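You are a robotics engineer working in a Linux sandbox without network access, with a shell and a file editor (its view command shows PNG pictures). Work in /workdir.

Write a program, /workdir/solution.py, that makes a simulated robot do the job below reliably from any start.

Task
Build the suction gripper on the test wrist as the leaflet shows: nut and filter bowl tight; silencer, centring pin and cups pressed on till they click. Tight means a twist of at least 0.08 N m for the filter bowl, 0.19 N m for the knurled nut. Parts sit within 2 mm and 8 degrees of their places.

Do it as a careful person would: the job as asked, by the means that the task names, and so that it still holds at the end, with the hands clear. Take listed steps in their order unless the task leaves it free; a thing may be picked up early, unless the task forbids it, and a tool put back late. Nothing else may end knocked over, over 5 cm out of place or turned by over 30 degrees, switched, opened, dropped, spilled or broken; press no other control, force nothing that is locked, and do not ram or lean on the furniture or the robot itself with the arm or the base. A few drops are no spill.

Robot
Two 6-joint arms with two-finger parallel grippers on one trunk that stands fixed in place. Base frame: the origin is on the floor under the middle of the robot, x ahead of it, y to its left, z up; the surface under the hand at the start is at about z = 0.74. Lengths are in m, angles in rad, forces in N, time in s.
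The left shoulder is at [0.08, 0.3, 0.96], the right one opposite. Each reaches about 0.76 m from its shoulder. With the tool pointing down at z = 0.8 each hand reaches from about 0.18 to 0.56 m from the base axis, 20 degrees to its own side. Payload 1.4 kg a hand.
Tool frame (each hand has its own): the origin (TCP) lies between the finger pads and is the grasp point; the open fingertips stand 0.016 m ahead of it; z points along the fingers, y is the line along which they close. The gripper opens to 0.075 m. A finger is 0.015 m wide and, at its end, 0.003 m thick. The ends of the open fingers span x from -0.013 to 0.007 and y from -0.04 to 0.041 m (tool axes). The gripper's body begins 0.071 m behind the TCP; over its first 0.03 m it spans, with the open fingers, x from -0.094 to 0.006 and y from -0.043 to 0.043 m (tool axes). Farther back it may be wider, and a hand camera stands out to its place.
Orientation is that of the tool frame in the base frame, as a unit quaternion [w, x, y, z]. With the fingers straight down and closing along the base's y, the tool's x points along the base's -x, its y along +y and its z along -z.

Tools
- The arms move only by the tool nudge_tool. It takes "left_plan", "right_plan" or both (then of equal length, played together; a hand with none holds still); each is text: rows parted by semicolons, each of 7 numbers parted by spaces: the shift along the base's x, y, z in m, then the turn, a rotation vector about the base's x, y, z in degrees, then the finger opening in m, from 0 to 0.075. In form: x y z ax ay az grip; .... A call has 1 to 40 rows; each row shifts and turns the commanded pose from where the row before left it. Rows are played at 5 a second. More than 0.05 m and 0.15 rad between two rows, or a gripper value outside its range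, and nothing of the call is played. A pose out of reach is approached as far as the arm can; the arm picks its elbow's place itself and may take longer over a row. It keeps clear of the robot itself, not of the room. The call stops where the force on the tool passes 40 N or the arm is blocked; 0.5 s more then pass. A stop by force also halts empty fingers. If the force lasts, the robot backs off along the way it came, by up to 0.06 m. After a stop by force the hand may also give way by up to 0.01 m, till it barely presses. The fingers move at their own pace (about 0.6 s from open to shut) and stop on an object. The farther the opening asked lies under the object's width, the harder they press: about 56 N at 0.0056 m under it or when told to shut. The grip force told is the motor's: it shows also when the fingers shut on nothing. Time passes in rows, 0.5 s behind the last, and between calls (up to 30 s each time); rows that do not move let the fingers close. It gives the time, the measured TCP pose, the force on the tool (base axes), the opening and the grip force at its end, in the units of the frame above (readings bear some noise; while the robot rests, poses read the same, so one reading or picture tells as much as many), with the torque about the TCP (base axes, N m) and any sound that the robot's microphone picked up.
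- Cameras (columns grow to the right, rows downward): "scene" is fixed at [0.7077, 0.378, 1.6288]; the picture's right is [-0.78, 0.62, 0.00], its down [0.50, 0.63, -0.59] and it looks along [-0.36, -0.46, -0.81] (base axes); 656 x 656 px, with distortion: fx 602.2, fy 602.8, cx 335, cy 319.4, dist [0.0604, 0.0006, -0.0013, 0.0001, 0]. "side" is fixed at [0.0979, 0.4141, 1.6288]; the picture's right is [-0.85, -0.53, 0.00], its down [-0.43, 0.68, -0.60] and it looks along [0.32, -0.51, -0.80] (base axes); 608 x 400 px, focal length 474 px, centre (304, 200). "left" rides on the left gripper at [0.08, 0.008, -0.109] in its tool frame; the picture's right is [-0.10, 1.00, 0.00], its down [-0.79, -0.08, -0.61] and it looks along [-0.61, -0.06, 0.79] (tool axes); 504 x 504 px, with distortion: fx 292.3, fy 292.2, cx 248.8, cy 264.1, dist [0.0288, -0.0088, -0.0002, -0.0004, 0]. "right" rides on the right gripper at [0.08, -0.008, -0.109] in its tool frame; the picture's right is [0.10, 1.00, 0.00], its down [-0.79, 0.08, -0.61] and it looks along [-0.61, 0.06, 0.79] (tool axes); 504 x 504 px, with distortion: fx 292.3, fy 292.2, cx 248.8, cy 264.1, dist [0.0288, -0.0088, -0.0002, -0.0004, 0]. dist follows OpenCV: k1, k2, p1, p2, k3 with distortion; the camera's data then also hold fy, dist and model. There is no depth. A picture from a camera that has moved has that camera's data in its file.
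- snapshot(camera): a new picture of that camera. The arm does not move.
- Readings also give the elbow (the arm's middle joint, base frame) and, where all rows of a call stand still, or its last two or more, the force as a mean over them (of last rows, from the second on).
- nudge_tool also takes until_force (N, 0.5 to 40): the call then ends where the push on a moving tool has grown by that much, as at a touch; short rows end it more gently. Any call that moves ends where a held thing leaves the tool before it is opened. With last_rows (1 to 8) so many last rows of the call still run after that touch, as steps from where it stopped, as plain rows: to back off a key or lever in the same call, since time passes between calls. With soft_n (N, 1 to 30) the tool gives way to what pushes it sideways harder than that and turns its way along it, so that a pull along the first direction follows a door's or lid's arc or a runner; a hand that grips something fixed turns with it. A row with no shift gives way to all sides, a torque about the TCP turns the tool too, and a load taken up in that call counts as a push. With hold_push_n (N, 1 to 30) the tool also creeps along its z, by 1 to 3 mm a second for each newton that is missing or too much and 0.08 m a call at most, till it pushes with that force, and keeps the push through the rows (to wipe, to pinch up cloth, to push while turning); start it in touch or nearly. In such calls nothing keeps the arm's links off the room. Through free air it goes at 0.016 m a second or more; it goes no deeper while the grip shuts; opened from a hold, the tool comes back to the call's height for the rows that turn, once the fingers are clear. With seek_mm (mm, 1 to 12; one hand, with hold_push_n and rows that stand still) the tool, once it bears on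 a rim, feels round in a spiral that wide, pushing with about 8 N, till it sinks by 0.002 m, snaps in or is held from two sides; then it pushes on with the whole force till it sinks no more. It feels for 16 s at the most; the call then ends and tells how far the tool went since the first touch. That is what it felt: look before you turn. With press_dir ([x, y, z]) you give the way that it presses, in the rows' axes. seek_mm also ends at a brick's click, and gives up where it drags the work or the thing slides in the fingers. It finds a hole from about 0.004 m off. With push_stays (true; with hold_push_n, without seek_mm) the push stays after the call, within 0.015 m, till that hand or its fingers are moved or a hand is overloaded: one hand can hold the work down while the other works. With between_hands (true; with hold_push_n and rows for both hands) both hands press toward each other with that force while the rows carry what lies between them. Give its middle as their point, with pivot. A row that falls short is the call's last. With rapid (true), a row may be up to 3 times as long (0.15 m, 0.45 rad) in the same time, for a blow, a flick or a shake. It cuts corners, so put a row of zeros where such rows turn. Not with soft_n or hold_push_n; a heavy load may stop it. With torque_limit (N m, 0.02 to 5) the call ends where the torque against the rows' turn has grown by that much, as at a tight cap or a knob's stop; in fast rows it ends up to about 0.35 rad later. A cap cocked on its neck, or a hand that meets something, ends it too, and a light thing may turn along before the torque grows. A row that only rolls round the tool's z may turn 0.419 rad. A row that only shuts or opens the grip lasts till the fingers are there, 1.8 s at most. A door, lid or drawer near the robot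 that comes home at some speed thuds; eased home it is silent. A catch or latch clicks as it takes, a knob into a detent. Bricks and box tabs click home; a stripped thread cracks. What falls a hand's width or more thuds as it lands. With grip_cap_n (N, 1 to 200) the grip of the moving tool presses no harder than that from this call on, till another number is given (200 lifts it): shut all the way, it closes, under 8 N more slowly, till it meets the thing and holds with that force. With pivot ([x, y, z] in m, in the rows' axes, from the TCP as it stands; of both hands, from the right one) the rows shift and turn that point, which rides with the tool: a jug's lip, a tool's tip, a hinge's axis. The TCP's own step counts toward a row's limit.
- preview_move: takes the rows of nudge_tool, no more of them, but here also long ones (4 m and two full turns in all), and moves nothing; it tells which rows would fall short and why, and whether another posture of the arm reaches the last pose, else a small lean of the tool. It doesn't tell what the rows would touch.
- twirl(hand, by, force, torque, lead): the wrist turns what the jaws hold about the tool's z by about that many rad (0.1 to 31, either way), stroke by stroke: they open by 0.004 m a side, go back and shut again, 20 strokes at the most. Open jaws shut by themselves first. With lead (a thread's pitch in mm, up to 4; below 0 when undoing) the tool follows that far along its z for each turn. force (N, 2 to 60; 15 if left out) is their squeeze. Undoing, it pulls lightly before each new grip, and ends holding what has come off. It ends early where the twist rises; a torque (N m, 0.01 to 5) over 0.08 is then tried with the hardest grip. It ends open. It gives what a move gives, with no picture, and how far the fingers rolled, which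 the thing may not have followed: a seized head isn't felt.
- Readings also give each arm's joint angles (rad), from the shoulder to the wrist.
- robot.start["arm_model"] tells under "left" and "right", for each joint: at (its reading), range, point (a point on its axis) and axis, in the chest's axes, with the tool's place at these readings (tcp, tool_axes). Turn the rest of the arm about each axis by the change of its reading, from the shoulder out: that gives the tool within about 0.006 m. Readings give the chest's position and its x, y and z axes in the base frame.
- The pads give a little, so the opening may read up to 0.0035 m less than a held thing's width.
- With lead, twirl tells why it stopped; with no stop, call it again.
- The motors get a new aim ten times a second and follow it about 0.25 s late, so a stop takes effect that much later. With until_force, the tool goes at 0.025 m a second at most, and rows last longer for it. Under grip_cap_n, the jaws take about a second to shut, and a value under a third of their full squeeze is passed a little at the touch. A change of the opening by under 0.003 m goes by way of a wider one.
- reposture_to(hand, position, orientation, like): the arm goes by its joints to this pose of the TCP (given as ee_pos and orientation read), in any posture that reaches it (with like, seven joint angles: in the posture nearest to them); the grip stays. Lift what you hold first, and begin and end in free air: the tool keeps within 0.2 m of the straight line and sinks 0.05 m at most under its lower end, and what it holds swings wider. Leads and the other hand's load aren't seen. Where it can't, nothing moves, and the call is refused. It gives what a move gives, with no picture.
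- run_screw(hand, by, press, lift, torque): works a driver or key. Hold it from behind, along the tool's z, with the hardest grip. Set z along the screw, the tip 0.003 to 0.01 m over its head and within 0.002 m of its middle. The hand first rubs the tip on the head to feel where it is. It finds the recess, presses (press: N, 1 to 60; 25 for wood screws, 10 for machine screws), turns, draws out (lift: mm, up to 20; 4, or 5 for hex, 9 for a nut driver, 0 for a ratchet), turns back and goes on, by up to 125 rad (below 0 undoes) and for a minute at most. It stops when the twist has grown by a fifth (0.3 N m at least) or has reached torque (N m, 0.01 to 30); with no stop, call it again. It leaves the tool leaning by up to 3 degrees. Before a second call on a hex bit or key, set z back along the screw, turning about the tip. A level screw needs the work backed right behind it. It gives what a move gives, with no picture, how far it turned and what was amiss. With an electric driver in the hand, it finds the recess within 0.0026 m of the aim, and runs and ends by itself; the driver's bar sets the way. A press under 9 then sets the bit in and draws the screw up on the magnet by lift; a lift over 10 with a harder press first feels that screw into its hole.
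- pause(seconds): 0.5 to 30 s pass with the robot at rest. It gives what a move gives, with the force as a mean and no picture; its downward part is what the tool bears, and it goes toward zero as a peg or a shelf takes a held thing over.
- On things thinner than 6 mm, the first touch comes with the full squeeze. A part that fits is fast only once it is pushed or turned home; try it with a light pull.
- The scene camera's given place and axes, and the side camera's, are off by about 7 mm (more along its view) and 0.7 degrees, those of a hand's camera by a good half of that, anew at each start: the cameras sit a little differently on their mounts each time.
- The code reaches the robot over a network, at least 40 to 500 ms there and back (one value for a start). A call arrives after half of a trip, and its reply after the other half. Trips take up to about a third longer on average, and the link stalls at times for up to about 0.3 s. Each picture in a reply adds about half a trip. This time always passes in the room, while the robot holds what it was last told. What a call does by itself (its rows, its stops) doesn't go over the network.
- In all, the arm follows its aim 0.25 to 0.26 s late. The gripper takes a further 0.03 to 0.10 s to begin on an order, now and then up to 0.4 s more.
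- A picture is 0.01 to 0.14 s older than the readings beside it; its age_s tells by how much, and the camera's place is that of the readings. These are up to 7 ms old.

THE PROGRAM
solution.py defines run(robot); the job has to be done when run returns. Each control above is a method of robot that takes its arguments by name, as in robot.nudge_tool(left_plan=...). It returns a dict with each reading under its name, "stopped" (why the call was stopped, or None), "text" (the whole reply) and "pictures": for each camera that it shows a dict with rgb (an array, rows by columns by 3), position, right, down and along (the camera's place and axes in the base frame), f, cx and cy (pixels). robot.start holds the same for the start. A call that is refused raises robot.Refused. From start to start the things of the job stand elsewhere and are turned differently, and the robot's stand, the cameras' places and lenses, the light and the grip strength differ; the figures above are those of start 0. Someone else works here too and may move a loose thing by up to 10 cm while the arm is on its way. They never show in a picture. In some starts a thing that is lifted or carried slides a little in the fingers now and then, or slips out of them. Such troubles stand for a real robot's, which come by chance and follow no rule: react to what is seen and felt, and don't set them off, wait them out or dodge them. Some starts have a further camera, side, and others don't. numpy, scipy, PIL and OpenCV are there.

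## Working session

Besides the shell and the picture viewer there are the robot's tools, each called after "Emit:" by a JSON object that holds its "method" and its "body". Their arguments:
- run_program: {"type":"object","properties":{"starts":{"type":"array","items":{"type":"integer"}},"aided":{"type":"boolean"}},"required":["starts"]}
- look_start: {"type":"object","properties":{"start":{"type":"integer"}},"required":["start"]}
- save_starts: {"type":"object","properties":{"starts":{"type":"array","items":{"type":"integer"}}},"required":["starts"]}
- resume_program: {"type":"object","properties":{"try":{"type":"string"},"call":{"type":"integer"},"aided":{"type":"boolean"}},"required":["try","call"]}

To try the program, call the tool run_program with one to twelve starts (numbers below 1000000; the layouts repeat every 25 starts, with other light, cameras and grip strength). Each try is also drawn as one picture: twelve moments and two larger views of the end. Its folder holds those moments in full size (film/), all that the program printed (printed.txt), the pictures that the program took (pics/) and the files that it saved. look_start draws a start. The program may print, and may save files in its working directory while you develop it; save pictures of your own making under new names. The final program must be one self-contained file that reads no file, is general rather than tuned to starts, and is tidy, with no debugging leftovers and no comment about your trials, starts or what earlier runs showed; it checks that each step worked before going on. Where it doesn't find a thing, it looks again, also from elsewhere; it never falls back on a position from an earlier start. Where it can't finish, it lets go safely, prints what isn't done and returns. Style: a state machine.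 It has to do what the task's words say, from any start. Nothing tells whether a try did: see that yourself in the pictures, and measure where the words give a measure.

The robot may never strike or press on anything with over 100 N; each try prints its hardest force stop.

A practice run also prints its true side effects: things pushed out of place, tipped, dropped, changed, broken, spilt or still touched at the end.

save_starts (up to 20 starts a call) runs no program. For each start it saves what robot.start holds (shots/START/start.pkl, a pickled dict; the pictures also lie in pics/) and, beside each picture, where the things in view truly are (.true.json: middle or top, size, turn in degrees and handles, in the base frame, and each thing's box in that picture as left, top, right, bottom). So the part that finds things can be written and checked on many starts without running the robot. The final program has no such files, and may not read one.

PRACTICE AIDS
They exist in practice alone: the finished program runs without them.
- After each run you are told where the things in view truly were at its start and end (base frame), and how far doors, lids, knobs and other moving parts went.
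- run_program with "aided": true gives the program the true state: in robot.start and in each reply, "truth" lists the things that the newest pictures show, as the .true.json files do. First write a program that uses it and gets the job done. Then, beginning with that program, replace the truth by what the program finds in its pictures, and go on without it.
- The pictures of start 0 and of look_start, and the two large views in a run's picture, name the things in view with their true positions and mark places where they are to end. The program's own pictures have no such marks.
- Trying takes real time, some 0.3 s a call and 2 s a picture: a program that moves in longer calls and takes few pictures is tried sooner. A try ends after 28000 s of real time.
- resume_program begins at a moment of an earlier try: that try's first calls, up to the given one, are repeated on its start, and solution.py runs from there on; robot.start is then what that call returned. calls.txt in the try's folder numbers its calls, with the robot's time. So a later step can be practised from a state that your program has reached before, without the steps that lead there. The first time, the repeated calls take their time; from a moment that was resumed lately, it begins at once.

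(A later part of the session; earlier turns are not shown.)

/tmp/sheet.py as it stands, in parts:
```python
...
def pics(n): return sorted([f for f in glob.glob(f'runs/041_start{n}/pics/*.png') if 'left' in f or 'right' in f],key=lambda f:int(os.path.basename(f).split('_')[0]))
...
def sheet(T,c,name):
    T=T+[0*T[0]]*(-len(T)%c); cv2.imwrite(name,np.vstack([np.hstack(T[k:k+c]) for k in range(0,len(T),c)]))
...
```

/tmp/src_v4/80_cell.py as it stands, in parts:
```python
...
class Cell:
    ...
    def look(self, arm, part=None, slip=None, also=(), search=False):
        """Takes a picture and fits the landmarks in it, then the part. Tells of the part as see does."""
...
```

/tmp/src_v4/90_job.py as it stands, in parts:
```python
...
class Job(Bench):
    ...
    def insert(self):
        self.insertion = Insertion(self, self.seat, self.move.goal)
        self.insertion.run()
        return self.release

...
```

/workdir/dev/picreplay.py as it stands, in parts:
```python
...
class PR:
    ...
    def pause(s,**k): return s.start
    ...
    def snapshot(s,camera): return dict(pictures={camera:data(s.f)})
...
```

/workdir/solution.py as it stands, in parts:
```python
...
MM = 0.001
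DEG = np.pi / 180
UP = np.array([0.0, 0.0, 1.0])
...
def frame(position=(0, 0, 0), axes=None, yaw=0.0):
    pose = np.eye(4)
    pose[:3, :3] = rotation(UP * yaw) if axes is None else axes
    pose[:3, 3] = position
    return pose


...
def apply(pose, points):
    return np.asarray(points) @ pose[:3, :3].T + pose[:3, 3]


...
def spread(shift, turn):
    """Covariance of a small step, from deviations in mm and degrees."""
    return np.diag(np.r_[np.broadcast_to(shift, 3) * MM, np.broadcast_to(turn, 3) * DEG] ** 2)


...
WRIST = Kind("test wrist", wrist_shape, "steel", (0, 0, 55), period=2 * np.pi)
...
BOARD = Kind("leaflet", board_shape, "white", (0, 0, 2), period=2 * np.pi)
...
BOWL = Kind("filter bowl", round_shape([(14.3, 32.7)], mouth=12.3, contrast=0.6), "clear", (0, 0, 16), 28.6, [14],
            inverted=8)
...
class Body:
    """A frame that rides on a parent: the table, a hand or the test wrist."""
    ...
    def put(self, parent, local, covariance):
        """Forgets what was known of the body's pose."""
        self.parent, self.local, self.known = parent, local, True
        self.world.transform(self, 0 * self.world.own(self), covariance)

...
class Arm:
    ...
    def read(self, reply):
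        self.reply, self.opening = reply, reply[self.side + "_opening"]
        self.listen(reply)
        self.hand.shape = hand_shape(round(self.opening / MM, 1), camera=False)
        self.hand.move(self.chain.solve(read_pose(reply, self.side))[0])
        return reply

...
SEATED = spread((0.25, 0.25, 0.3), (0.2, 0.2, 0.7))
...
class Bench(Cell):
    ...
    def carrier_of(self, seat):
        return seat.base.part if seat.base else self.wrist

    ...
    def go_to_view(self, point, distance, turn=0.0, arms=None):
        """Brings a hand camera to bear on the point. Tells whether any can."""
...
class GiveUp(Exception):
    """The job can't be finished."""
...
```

View /tmp/stem.png

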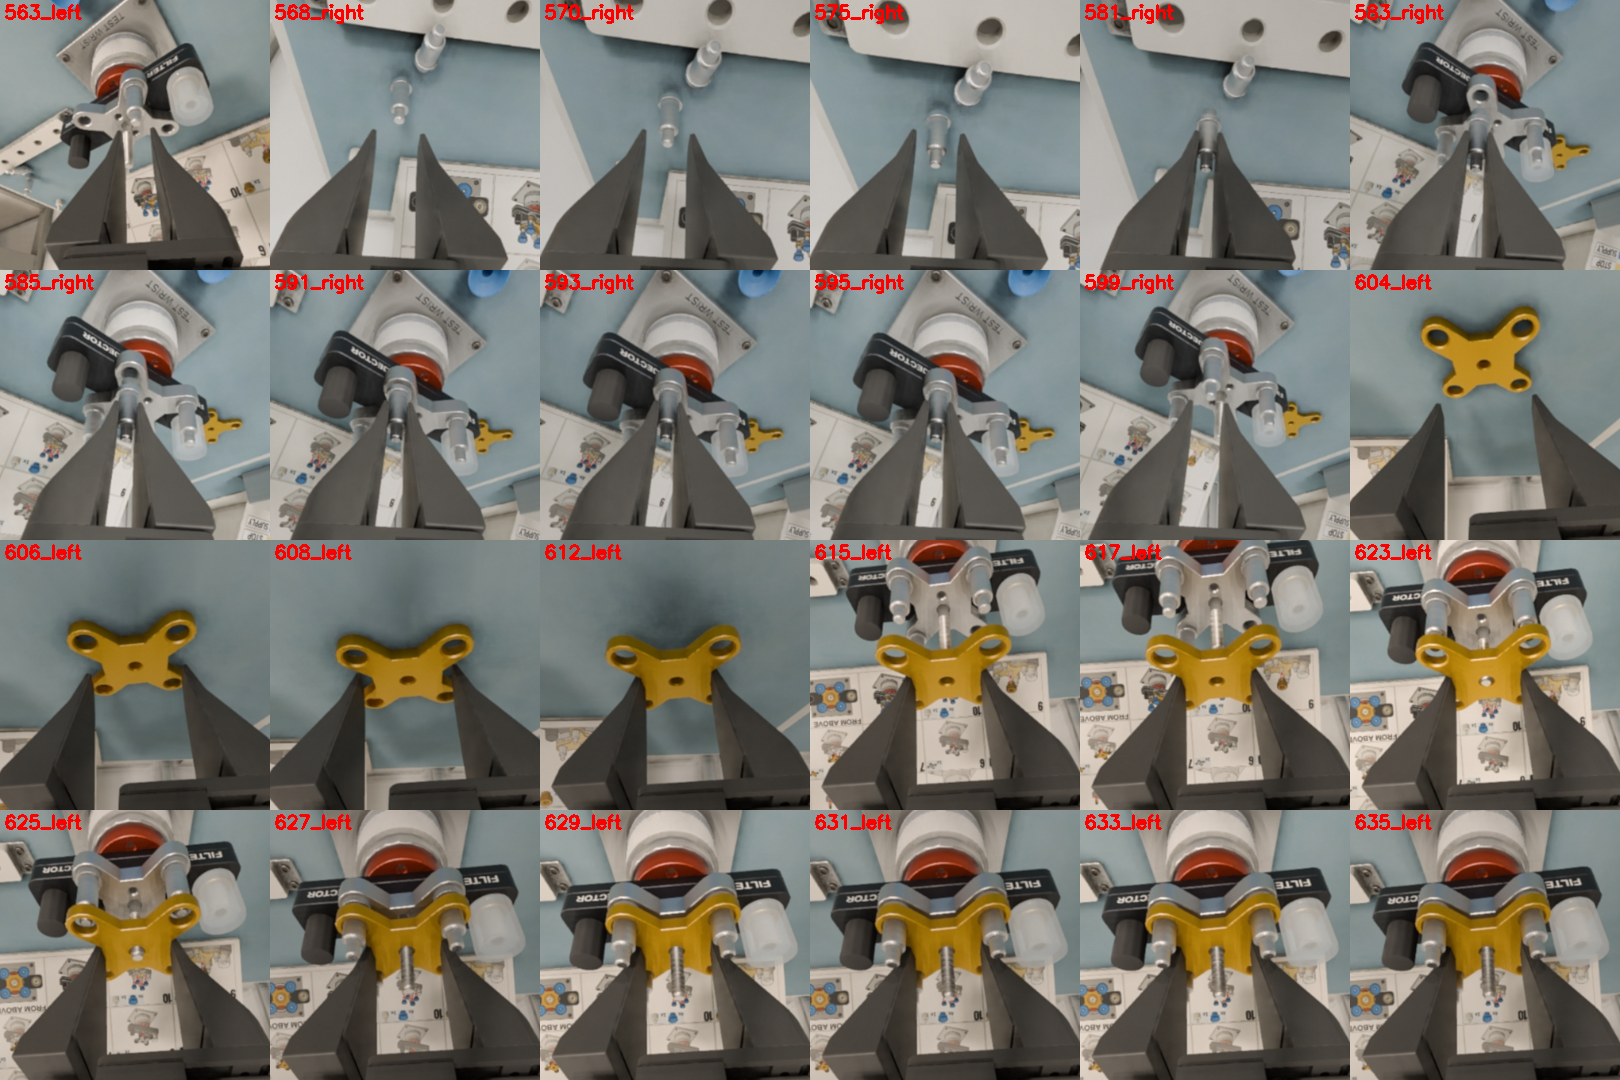

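View /tmp/cart.png

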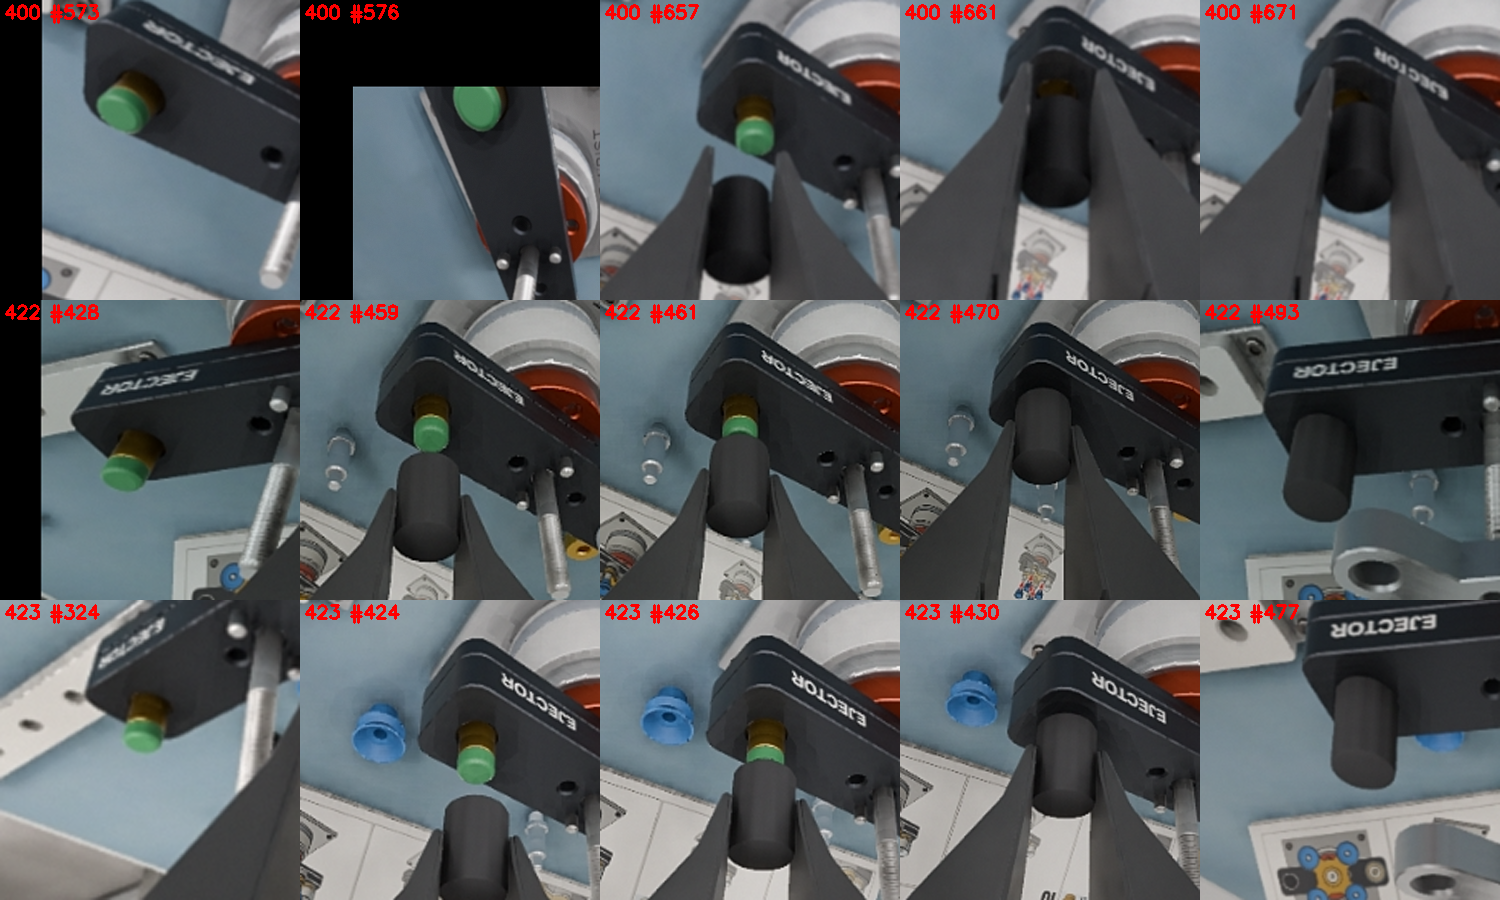

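```bash
cd /workdir; cat > /tmp/sheet3.py <<'E'
import sys; sys.path.insert(0,'/tmp')
from sheet import *
num=lambda f:int(os.path.basename(f).split('_')[0])
T=[]
for f in [f for f in pics(413) if num(f)<=530][-42:]:
    t=cv2.resize(cv2.imread(f)[60:400,80:420],(240,240)); cv2.putText(t,os.path.basename(f)[:-4],(4,18),0,.6,(0,0,255),2); T.append(t)
sheet(T,7,'/tmp/stem.png')
E
python /tmp/sheet3.py
```

```text
(no output)
```

View /tmp/stem.png

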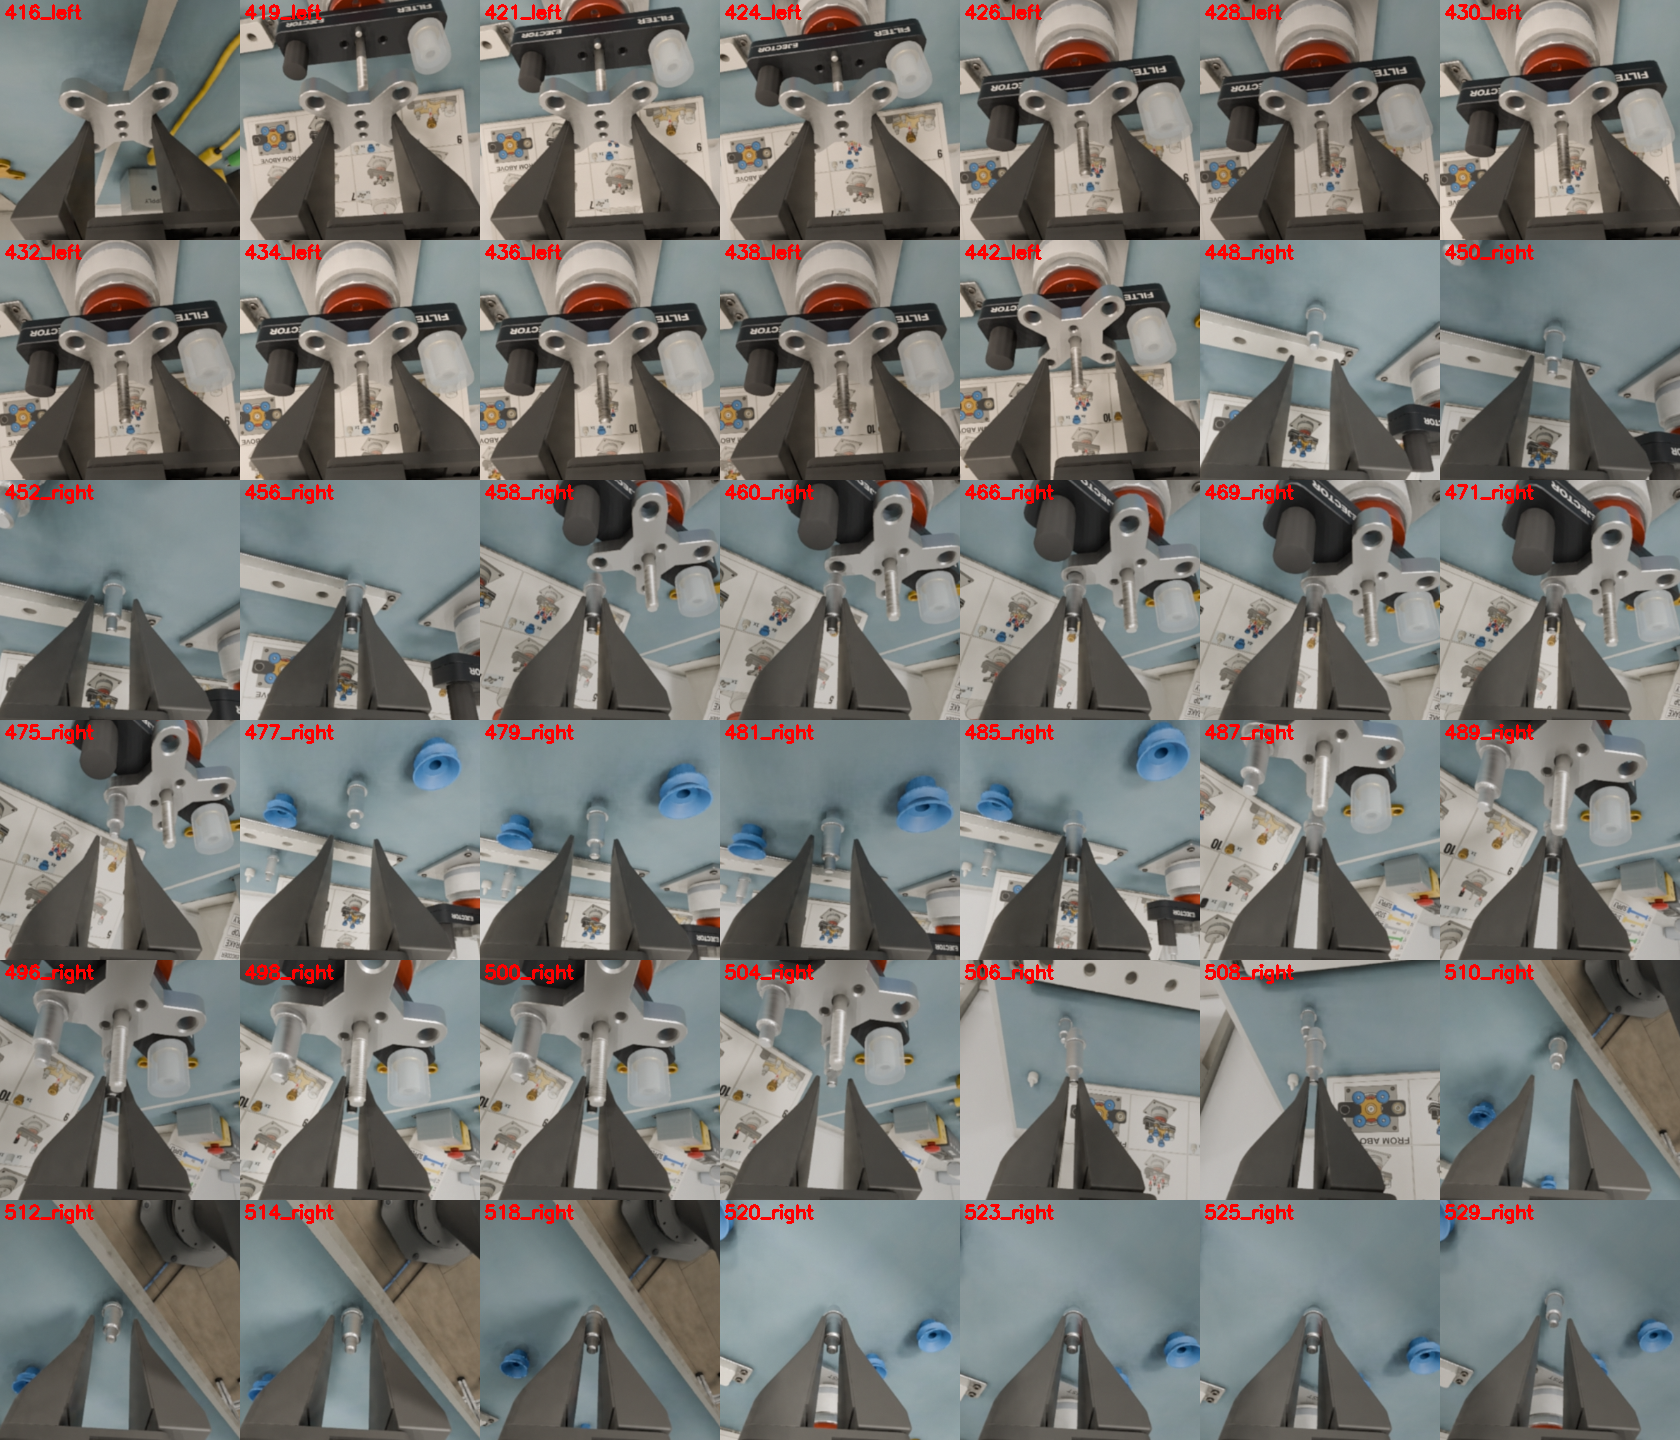

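```bash
cd /workdir; cmp solution.py runs/041_start400/solution.py && echo "solution.py is the version that was tried"; grep -viE "(nudge_tool|snapshot)$" runs/041_start400/calls.txt | head -12 | cut -c1-160; cat > /tmp/sheet4.py <<'E'
import sys; sys.path.insert(0,'/tmp')
from sheet import *
num=lambda f:int(os.path.basename(f).split('_')[0])
T=[]
for f in [f for f in pics(400) if num(f)<=657][-35:]:
    t=cv2.resize(cv2.imread(f),(230,230)); cv2.putText(t,os.path.basename(f)[:-4],(4,18),0,.6,(0,0,255),2); T.append(t)
sheet(T,7,'/tmp/f400.png')
E
timeout 40 python /tmp/sheet4.py
```

```text
solution.py is the version that was tried
1 1.1 s pause
2 1.9 s reposture_to
3 3.0 s pause
4 3.7 s reposture_to
5 4.9 s pause
6 5.6 s reposture_to
8 8.9 s pause
9 9.8 s reposture_to
17 22.2 s pause
18 23.0 s reposture_to
36 49.0 s pause
37 49.8 s reposture_to
```

View /tmp/f400.png

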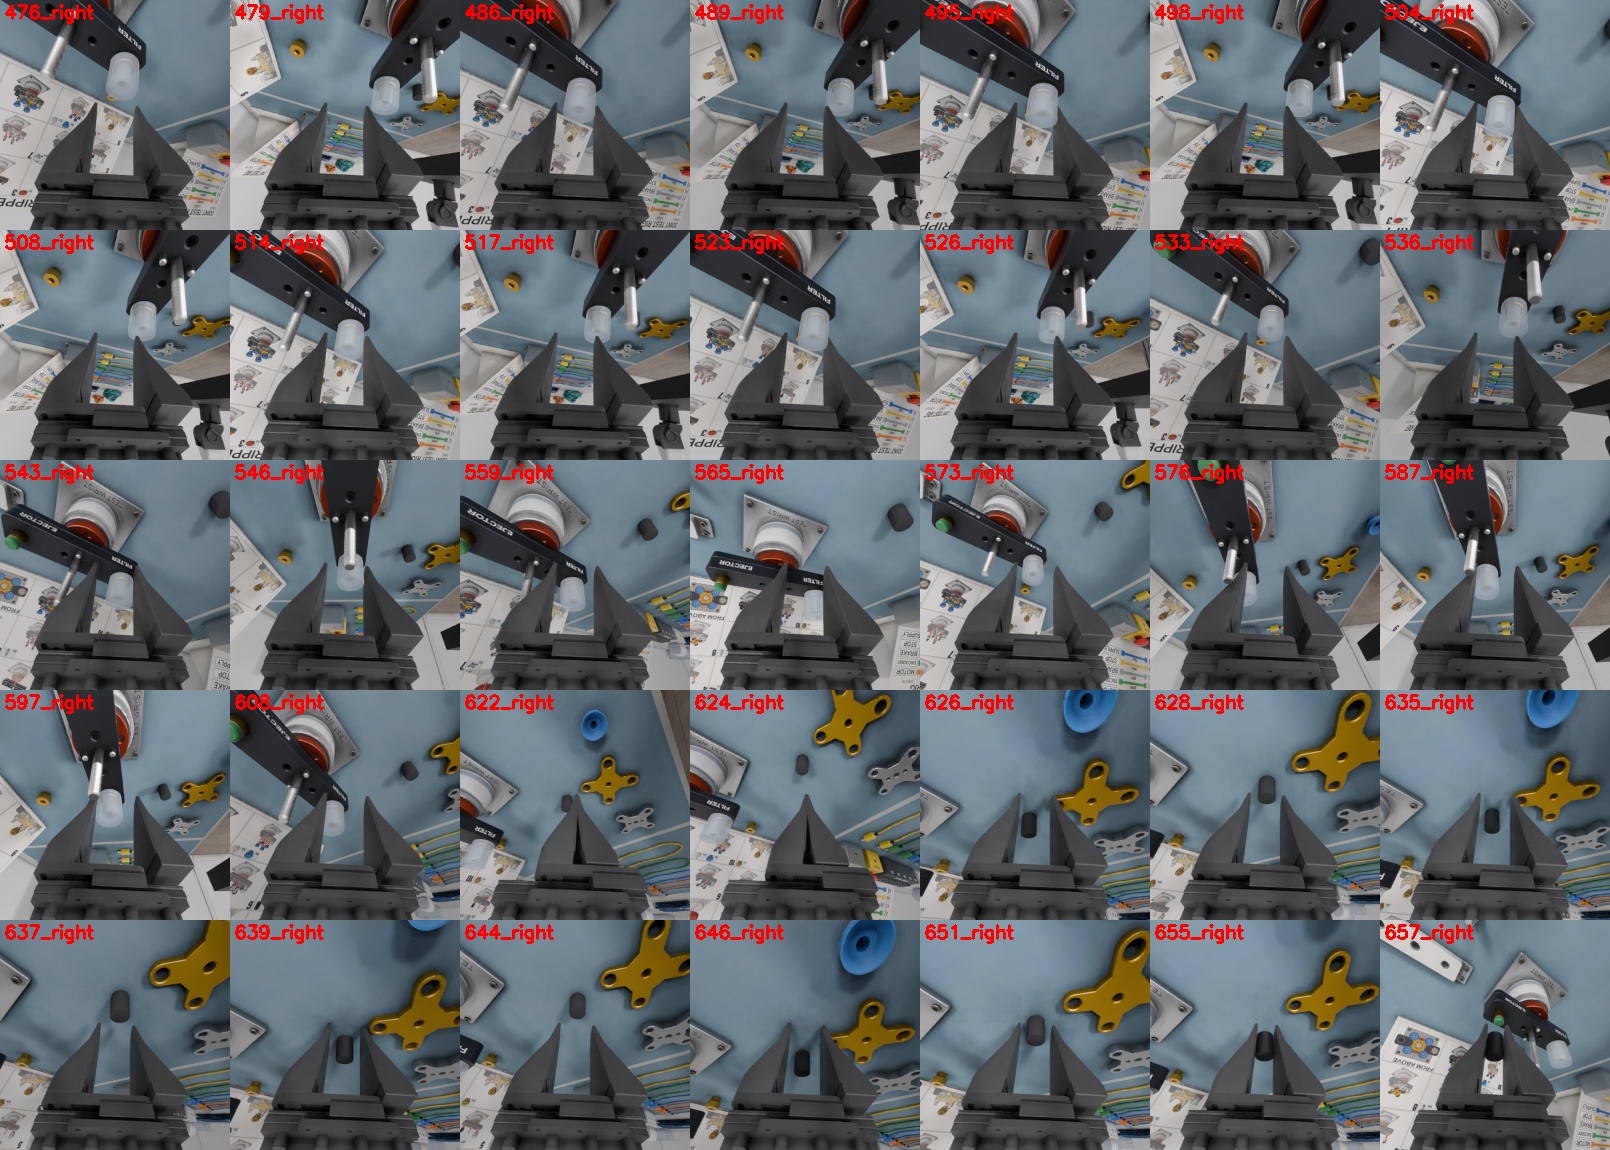

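```bash
cd /workdir; cat src/87_screw.py; sed -n '/^def setup/,/^def one/p' dev/plan_all.py; sed -n 1,75p src/80_cell.py; python - <<'E'
import glob,os
P=sorted(int(os.path.basename(f).split('_')[0]) for f in glob.glob('runs/041_start400/pics/*.png'))
S=[l.split()[0] for l in open('runs/041_start400/calls.txt') if 'snapshot' in l]
P=P[-len(S):]; print(len(P),len(S),[(p,s) for p,s in zip(P,S) if 595<p<630])
E
```

```text
# ---------------------------------------------------------------- screwing

TURN_GAP = 6 * MM
TURN_STEP = 10 * DEG
RUNNING_TWIST, LEAD_TWIST, SPARE_TWIST, WRIST_FRICTION = 0.25, 0.3, 0.14, 0.08


class Screwing:
    """Turns a part that sits on its thread, stroke by stroke. The hand goes round the part's own axis."""

    def __init__(self, bench, seat):
        self.bench, self.seat, self.part = bench, seat, seat.part
        self.opening = self.part.kind.width + 2 * TURN_GAP
        self.arm, self.grasp, self.sweep, self.entry = self.longest_stroke(bench.arms)

    @property
    def left(self):
        """The thread's length that is still to go."""
        return self.part.local[2, 3] - self.seat.local[2, 3]

    @property
    def angle(self):
        """How far the hand stands clockwise from the start of its stroke."""
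        return wrap(-yaw_of(self.arm.hand.pose @ inverse(self.grasp)) - self.sweep / 2) + self.sweep / 2

    @property
    def twist(self):
        """The torque with which the part resists."""
        return self.arm.reply[self.arm.side + "_wrist_torque"][2]

    def tool(self, angle):
        return frame(self.part.pose[:3, 3], yaw=-angle) @ self.grasp

    def longest_stroke(self, arms):
        """The arm and the first grasp with which the hand gets the farthest round the part, that angle, and the one at
        which the hand has the most room to come and go."""
        kind, obstacles, best = self.part.kind, self.bench.obstacles(self.part), (0,)
        top, yaws = frame(self.part.pose[:3, 3]), np.arange(17, -18, -1) * TURN_STEP
        bottom = shifted(top, -UP * self.left)
        for arm, tilt in itertools.product(arms, np.arange(0, 46, 5) * DEG):
            grasps = np.array([grasp_frame(yaw, tilt, kind.heights[0]) for yaw in yaws])
            free = np.minimum(arm.hand.solve(top @ grasps)[1], arm.hand.solve(bottom @ grasps)[1]) > JOINT_ROOM + 0.03
            if free.sum() - 5 * tilt <= best[0]:
                continue
            free[free] = [cramp(obstacles, kind, bottom, grasp, TURN_GAP) < 1.2 for grasp in grasps[free]]
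            room = arm.hand.solve(np.array([arm.clear_of(pose) for pose in top @ grasps]))[1]
            for run in np.split(np.arange(len(yaws)), np.flatnonzero(np.diff(free)) + 1):
                if free[run[0]] and len(run) > max(3, best[0] + 5 * tilt) and room[run].max() > JOINT_ROOM:
                    entry = np.argmax(np.minimum(room[run], 0.2) - 0.01 * np.abs(yaws[run] - yaws[run].mean()))
                    best = (len(run) - 5 * tilt, arm, grasps[run[0]], (len(run) - 1) * TURN_STEP, entry * TURN_STEP)
        if not best[0]:
            raise Trouble(f"no hand has room to turn the {kind.name}")
        return best[1:]

    def arc(self, angle, pace):
        """Rows of joints that take the hand round to the angle, by about pace a row."""
        hand, start = self.arm.hand, self.angle
        shares = eased(int(abs(angle - start) / pace) + 2)
        poses = np.array([self.tool(start + share * (angle - start)) for share in shares])
        joints = hand.solve(poses)[0]
        first, last = self.arm.joints - hand.solve(self.tool(start))[0], hand.joints_for(poses[-1]) - joints[-1]
        return list(joints + np.outer((1 - shares) ** 3, first) + np.outer(shares, last))

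    def run(self):
        arm = self.arm
        self.bench.use(arm)
        self.bench.travel(arm, arm.clear_of(self.tool(self.entry)), self.opening)
        self.bench.look(arm, self.part)
        arm.follow(arm.line(self.tool(self.entry), 0.006))
        strokes = int(1.5 * (self.seat.loose - self.seat.height) / self.seat.lead * 2 * np.pi / self.sweep) + 3
        tight = any(not self.stroke() and self.tighten() for _ in range(strokes))
        arm.follow(self.arc(self.entry, 9 * DEG))
        self.bench.lift()
        if not tight:
            raise Trouble(f"the {self.part.kind.name} doesn't get tight")

    def stroke(self):
        """Turns the part as far as the hand can; False if it resisted."""
        self.take_hold(0.0)
        self.turn(self.angle + DEG, DEG)
        limit = RUNNING_TWIST * (1 if self.left < 1.5 * MM + self.seat.lead else 2)
        free = self.turn(self.sweep, 7 * DEG, torque_limit=limit) and self.twist < RUNNING_TWIST
        self.release()
        return free

    def tighten(self):
        """Leads the hand on by growing angles, which the soft wrist turns into a twist. The part is tight if it bears
        enough of that three times running, at the end of its thread."""
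        self.take_hold(max(self.sweep / 2 - 0.4, 0))
        twists, borne = [], 0.0
        for growth in np.r_[1, 1, np.arange(1, 3.1, 0.2)]:
            self.turn(self.angle + growth * (self.seat.torque + LEAD_TWIST) / STIFFNESS[5], 0.02)
            twists.append(self.twist - WRIST_FRICTION)
            borne = np.mean(twists[-3:])
            if len(twists) >= 3 and not (0.04 < borne < self.seat.torque + SPARE_TWIST and self.angle < self.sweep):
                break
        self.release()
        return borne > self.seat.torque + SPARE_TWIST / 2 and self.left < SEAT_SLACK

    def take_hold(self, angle):
        arm = self.arm
        arm.follow(self.arc(angle, 9 * DEG))
        self.bench.look(arm, self.part, spread((0.01, 0.01, 1.5), 0.01))
        arm.trim(self.tool(angle), PAD, 1.5 * GRASP_ERRORS, 2)
        arm.relax(0.0)
        if abs(arm.opening - self.part.kind.width) > 4 * MM:
            raise Trouble(f"the fingers missed the {self.part.kind.name}")

    def release(self):
        self.arm.relax(self.opening)
        self.bench.unsettle()

    def turn(self, angle, pace, **options):
        """Turns on to the angle; False if the twist ended that early."""
        start = self.angle
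        try:
            self.arm.follow(self.arc(angle, pace), force=1.5, **options)
        except Stopped:
            return False
        finally:
            advance = max(self.angle - start, 0) / (2 * np.pi) * self.seat.lead
            self.part.local = shifted(self.part.local, -UP * min(advance, max(self.left, 0)))
            self.part.doubt(spread((0, 0, 0.25 * advance / MM), 0))
        return True
def setup(n):
    start=pickle.load(open(f'/workdir/shots/{n}/start.pkl','rb')); cell=Job(type('R',(),dict(start=start,pause=lambda **k:start,reposture_to=lambda **k:start,Refused=KeyError))); w=cell.world
    cell.wrist=Body(w,WRIST,w.table,frame((*W[n],0),yaw=-np.pi/2),spread(1,1)); Body(w,RACK,cell.wrist,frame(RACK_PLACE),spread(1,1)); T=truth(n); aided_add(cell,T)
    if n in BD: Body(w,BOARD,w.table,frame((W[n][0]+BD[n][0],W[n][1]+BD[n][1],0),yaw=(BD[n][2]-90)*DEG),spread(1,1))
    for t in T:
        if t['tilt']>20:
            R=rotation(UP*{1:57,7:74}[n]*DEG)@rotation((0,t['tilt']*DEG,0)); Body(w,STEM,w.table,frame(np.array(t['centre'])-UP*TABLE-R@(0,0,.022),R),spread(1,1))
    return cell
tilt=lambda m:'%s%d'%(m.arm.side[0]+'E'*int(endwise(m.grasp)),round(np.degrees(np.arctan2(-m.grasp[2,0],-m.grasp[2,2]))))
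def one(n):
# ---------------------------------------------------------------- seeing

GONE, SEEN, FOUND, PLAIN = 0.22, 0.36, 0.41, 0.46
NEAR = 0.37
ROUGH = [RACK, BOARD]
RACK_PLACE = (0.214, 0.02, 0)


class Cell:
    """The robot at its bench, and what its hand cameras tell of the things on it."""

    def __init__(self, robot):
        self.robot, self.world = robot, World()
        self.arms = [Arm(robot, self.world, side) for side in ("left", "right")]
        self.wrist, self.picture, self.toppled, self.strayed, self.hints = None, None, set(), set(), []
        for arm in self.arms:
            self.see_fingers(arm, Picture(robot.start["pictures"][arm.side]))

    def bodies(self, kind):
        return [body for body in self.world.things() if body.kind is kind]

    def loose(self, kind=None):
        """The parts that stand or lie on the table, the surest first."""
        return sorted((body for body in self.world.things() if body.parent is self.world.table
                       and body.kind in ([kind] if kind else PARTS)), key=lambda body: -body.merit - body.sure)

    def missing(self):
        return [kind for kind in PARTS if sum(body.sure for body in self.bodies(kind)) < kind.count]

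    def unsure(self):
        """The loose parts that are worth another look."""
        return [part for part in self.loose() if part.visits < 2 and (not part.sure or part.right_way < 0.8)]

    def forget(self, body):
        body.known = False
        if body.sure:
            self.toppled.add(body.kind)
            self.hints.append(np.r_[body.pose[:2, 3], TABLE])

    def screens(self, arm, without=None):
        view = inverse(arm.camera.pose)
        return [(body.shape, view @ body.pose) for body in self.world.things() + [other.hand for other in self.arms]
                if body is not without]

    def see_fingers(self, arm, picture):
        fit = find(picture, [(arm.hand.shape, np.eye(4))], *self.world.expect(arm.hand, arm.camera),
                   self.screens(arm, arm.hand))
        if fit.support > 0.58:
            self.world.learn(arm.hand, arm.camera, fit)

    def see(self, arm, picture, body, slip=None):
        """Fits a known body in the picture: True if it is there, False if not, None if the picture can't tell.

        slip is the covariance of a step that it may or may not have made.
        """
        seen = arm.semblance if body is arm.load else body
        guess, covariance = self.world.expect(seen, arm.camera)
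        if picture.shows(apply(guess, body.shape.corners)).mean() < 0.1:
            return None
        model, screens = [(body.shape, np.eye(4))], self.screens(arm, body)
        fit = find(picture, model, guess, covariance, screens)
        if slip is not None:
            other = find(picture, model, guess, covariance + slip, screens, most=3)
            if other.support > max(fit.support + 0.06, SEEN) and other.count > 0.7 * fit.count:
                body.doubt(slip)
                fit = other
        body.fit = fit
        if fit.count < 30:
            return None
        if fit.support < SEEN or fit.weakest < GONE or fit.surprise > 30:
            return False
        self.world.learn(seen, arm.camera, fit, trusted=body.kind not in ROUGH)
        return True

    def review(self, arm, picture, body):
353 353 [(597, '542'), (608, '552'), (622, '566'), (624, '568'), (626, '570'), (628, '572')]
```

```bash
cd /workdir; cat dev/final_v4.py > /tmp/probe.py; cat >> /tmp/probe.py <<'E'


import time
class Screwing(Screwing):
    def turn(self, angle, pace, **options):
        a = self.angle
        r = super().turn(angle, pace, **options)
        print('turn %.0f deg free=%s twist %.2f opening %.1f' % ((self.angle - a) / DEG, r, self.twist, self.arm.opening / MM))
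        if time.time() - T0 > 240: raise GiveUp('probe time')
        return r
class Probe(Job):
    def locate(self):
        w = self.world
        self.wrist = Body(w, WRIST, w.table, frame((.493, -.103, 0), yaw=-np.pi / 2), spread(1, .5)); self.wrist.sure = True
        Body(w, BOARD, w.table, frame((.493 + .17, -.123, 0), yaw=-90 * DEG), spread((20, 20, .1), (0.01, 0.01, 3))).sure = True
        for seat in self.seats:
            part = Body(w, seat.kind, w.table, frame(), spread(1, 1))
            part.put(self.carrier_of(seat), seat.local, SEATED + spread(0, (0, 0, 1.5))); part.seat = seat; seat.part = part; part.sure = True; self.seat = seat
            if seat.kind is BOWL: break
        self.lookouts, self.unseen, self.trials = [], 0.05, []
        for turn in (0.4, -0.4, 0.0):
            self.go_to_view(apply(self.wrist.pose, UP * 0.06), 0.28, turn, [self.arms[1]])
            print('wrist seen', self.look(self.arm, self.wrist), 'bowl seen', self.look(self.arm, part))
        return self.screw
    def choose(self):
        print('probe ends; bowl done:', self.seat.done)
    abandon = choose
def run(robot):
    global T0
    T0 = time.time()
    pictures = {s: robot.snapshot(camera=s)['pictures'][s] for s in ('left', 'right')}
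    robot.start.update(robot.pause(seconds=0.5)); robot.start['pictures'] = pictures
    Probe(robot).run()
E
python -c "import ast;ast.parse(open('/tmp/probe.py').read())" && cp /tmp/probe.py solution.py; sed -n '/def look/,/^    def [a-km-z]/p' src/80_cell.py | head -30
```

```text
    def look(self, arm, part=None, slip=None, also=(), search=False):
        """Takes a picture and fits the landmarks in it, then the part. Tells of the part as see does."""
        self.picture = picture = arm.picture()
        marks = [body for body in self.world.things() if body is not part and (
            search if body.kind in ROUGH
            else body.parent is self.world.table or body.seat and body.kind.period or body in also)]
        marks.sort(key=lambda body: (body.kind is not WRIST and not body.sure, body.kind in ROUGH, -body.shape.size))
        for body in marks:
            self.review(arm, picture, body)
        there = part and self.see(arm, picture, part, slip)
        if search:
            self.discover_fixtures(arm)
        if search and self.wrist:
            self.discover(arm)
        return there

    def on_bench(self, x, y):
```

Emit:
{"method": "resume_program", "body": {"try": "runs/041_start400", "call": 565}}

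```text
start 400: the program ran to its end; ended at 966 s after 45 calls; force stops 0; side effects: none; picture: runs/042_start400/film.png
truly, at the start (base frame, m): coupling middle [0.359, -0.104, 0.749], turned -17.0 degrees; ejector body middle [0.483, 0.121, 0.762], turned 28.0 degrees; nozzle cartridge middle [0.62, -0.254, 0.755], turned 34.0 degrees; filter element middle [0.607, -0.194, 0.75], turned 73.0 degrees; manifold middle [0.322, 0.158, 0.746], turned -104.0 degrees; keeper plate middle [0.317, 0.039, 0.744], turned 16.0 degrees; cup stem middle [0.446, -0.23, 0.762], turned 52.0 degrees; cup stem middle [0.269, -0.188, 0.762], turned -63.0 degrees; cup stem middle [0.375, -0.309, 0.762], turned -76.0 degrees; cup stem middle [0.598, -0.359, 0.762], turned -78.0 degrees; silencer middle [0.394, 0.022, 0.754], turned -41.0 degrees; filter bowl middle [0.529, 0.015, 0.757], turned -60.0 degrees; knurled nut middle [0.629, 0.018, 0.751], turned -9.0 degrees; centring pin middle [0.432, -0.371, 0.752], turned 14.0 degrees; suction cup middle [0.305, -0.399, 0.751], turned -151.0 degrees; suction cup middle [0.287, -0.049, 0.751], turned 95.0 degrees
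truly, at the end (base frame, m): coupling middle [0.493, -0.103, 0.805], turned -92.0 degrees; ejector body middle [0.493, -0.103, 0.829], turned -92.0 degrees; nozzle cartridge middle [0.491, -0.159, 0.83], turned 54.0 degrees; filter element middle [0.495, -0.048, 0.845], turned 100.0 degrees; manifold middle [0.322, 0.158, 0.746], turned -104.0 degrees; keeper plate middle [0.317, 0.039, 0.744], turned 16.0 degrees; cup stem middle [0.446, -0.23, 0.762], turned 52.0 degrees; cup stem middle [0.269, -0.188, 0.762], turned -63.0 degrees; cup stem middle [0.375, -0.309, 0.762], turned -76.0 degrees; cup stem middle [0.598, -0.359, 0.762], turned -78.0 degrees; silencer middle [0.394, 0.022, 0.754], turned -41.0 degrees; filter bowl middle [0.495, -0.047, 0.846], turned -76.0 degrees; knurled nut middle [0.629, 0.018, 0.751], turned -9.0 degrees; centring pin middle [0.432, -0.371, 0.752], turned 14.0 degrees; suction cup middle [0.305, -0.399, 0.751], turned -151.0 degrees; suction cup middle [0.443, -0.302, 0.751], turned -145.0 degrees
wrist seen True bowl seen True
wrist seen True bowl seen True
wrist seen True bowl seen True
turn 1 deg free=True twist 0.09 opening 28.0
turn 113 deg free=False twist -0.03 opening 28.5
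turn 2 deg free=True twist 0.14 opening 28.1
turn 2 deg free=True twist 0.21 opening 28.0
turn 1 deg free=True twist 0.22 opening 28.0
turn 1 deg free=True twist 0.44 opening 28.0
turn 1 deg free=True twist 0.57 opening 28.0
probe ends; bowl done: True
```

```bash
cd /workdir; cp dev/final_v4.py solution.py; cmp solution.py runs/041_start400/solution.py && echo restored
```

```text
restored
```

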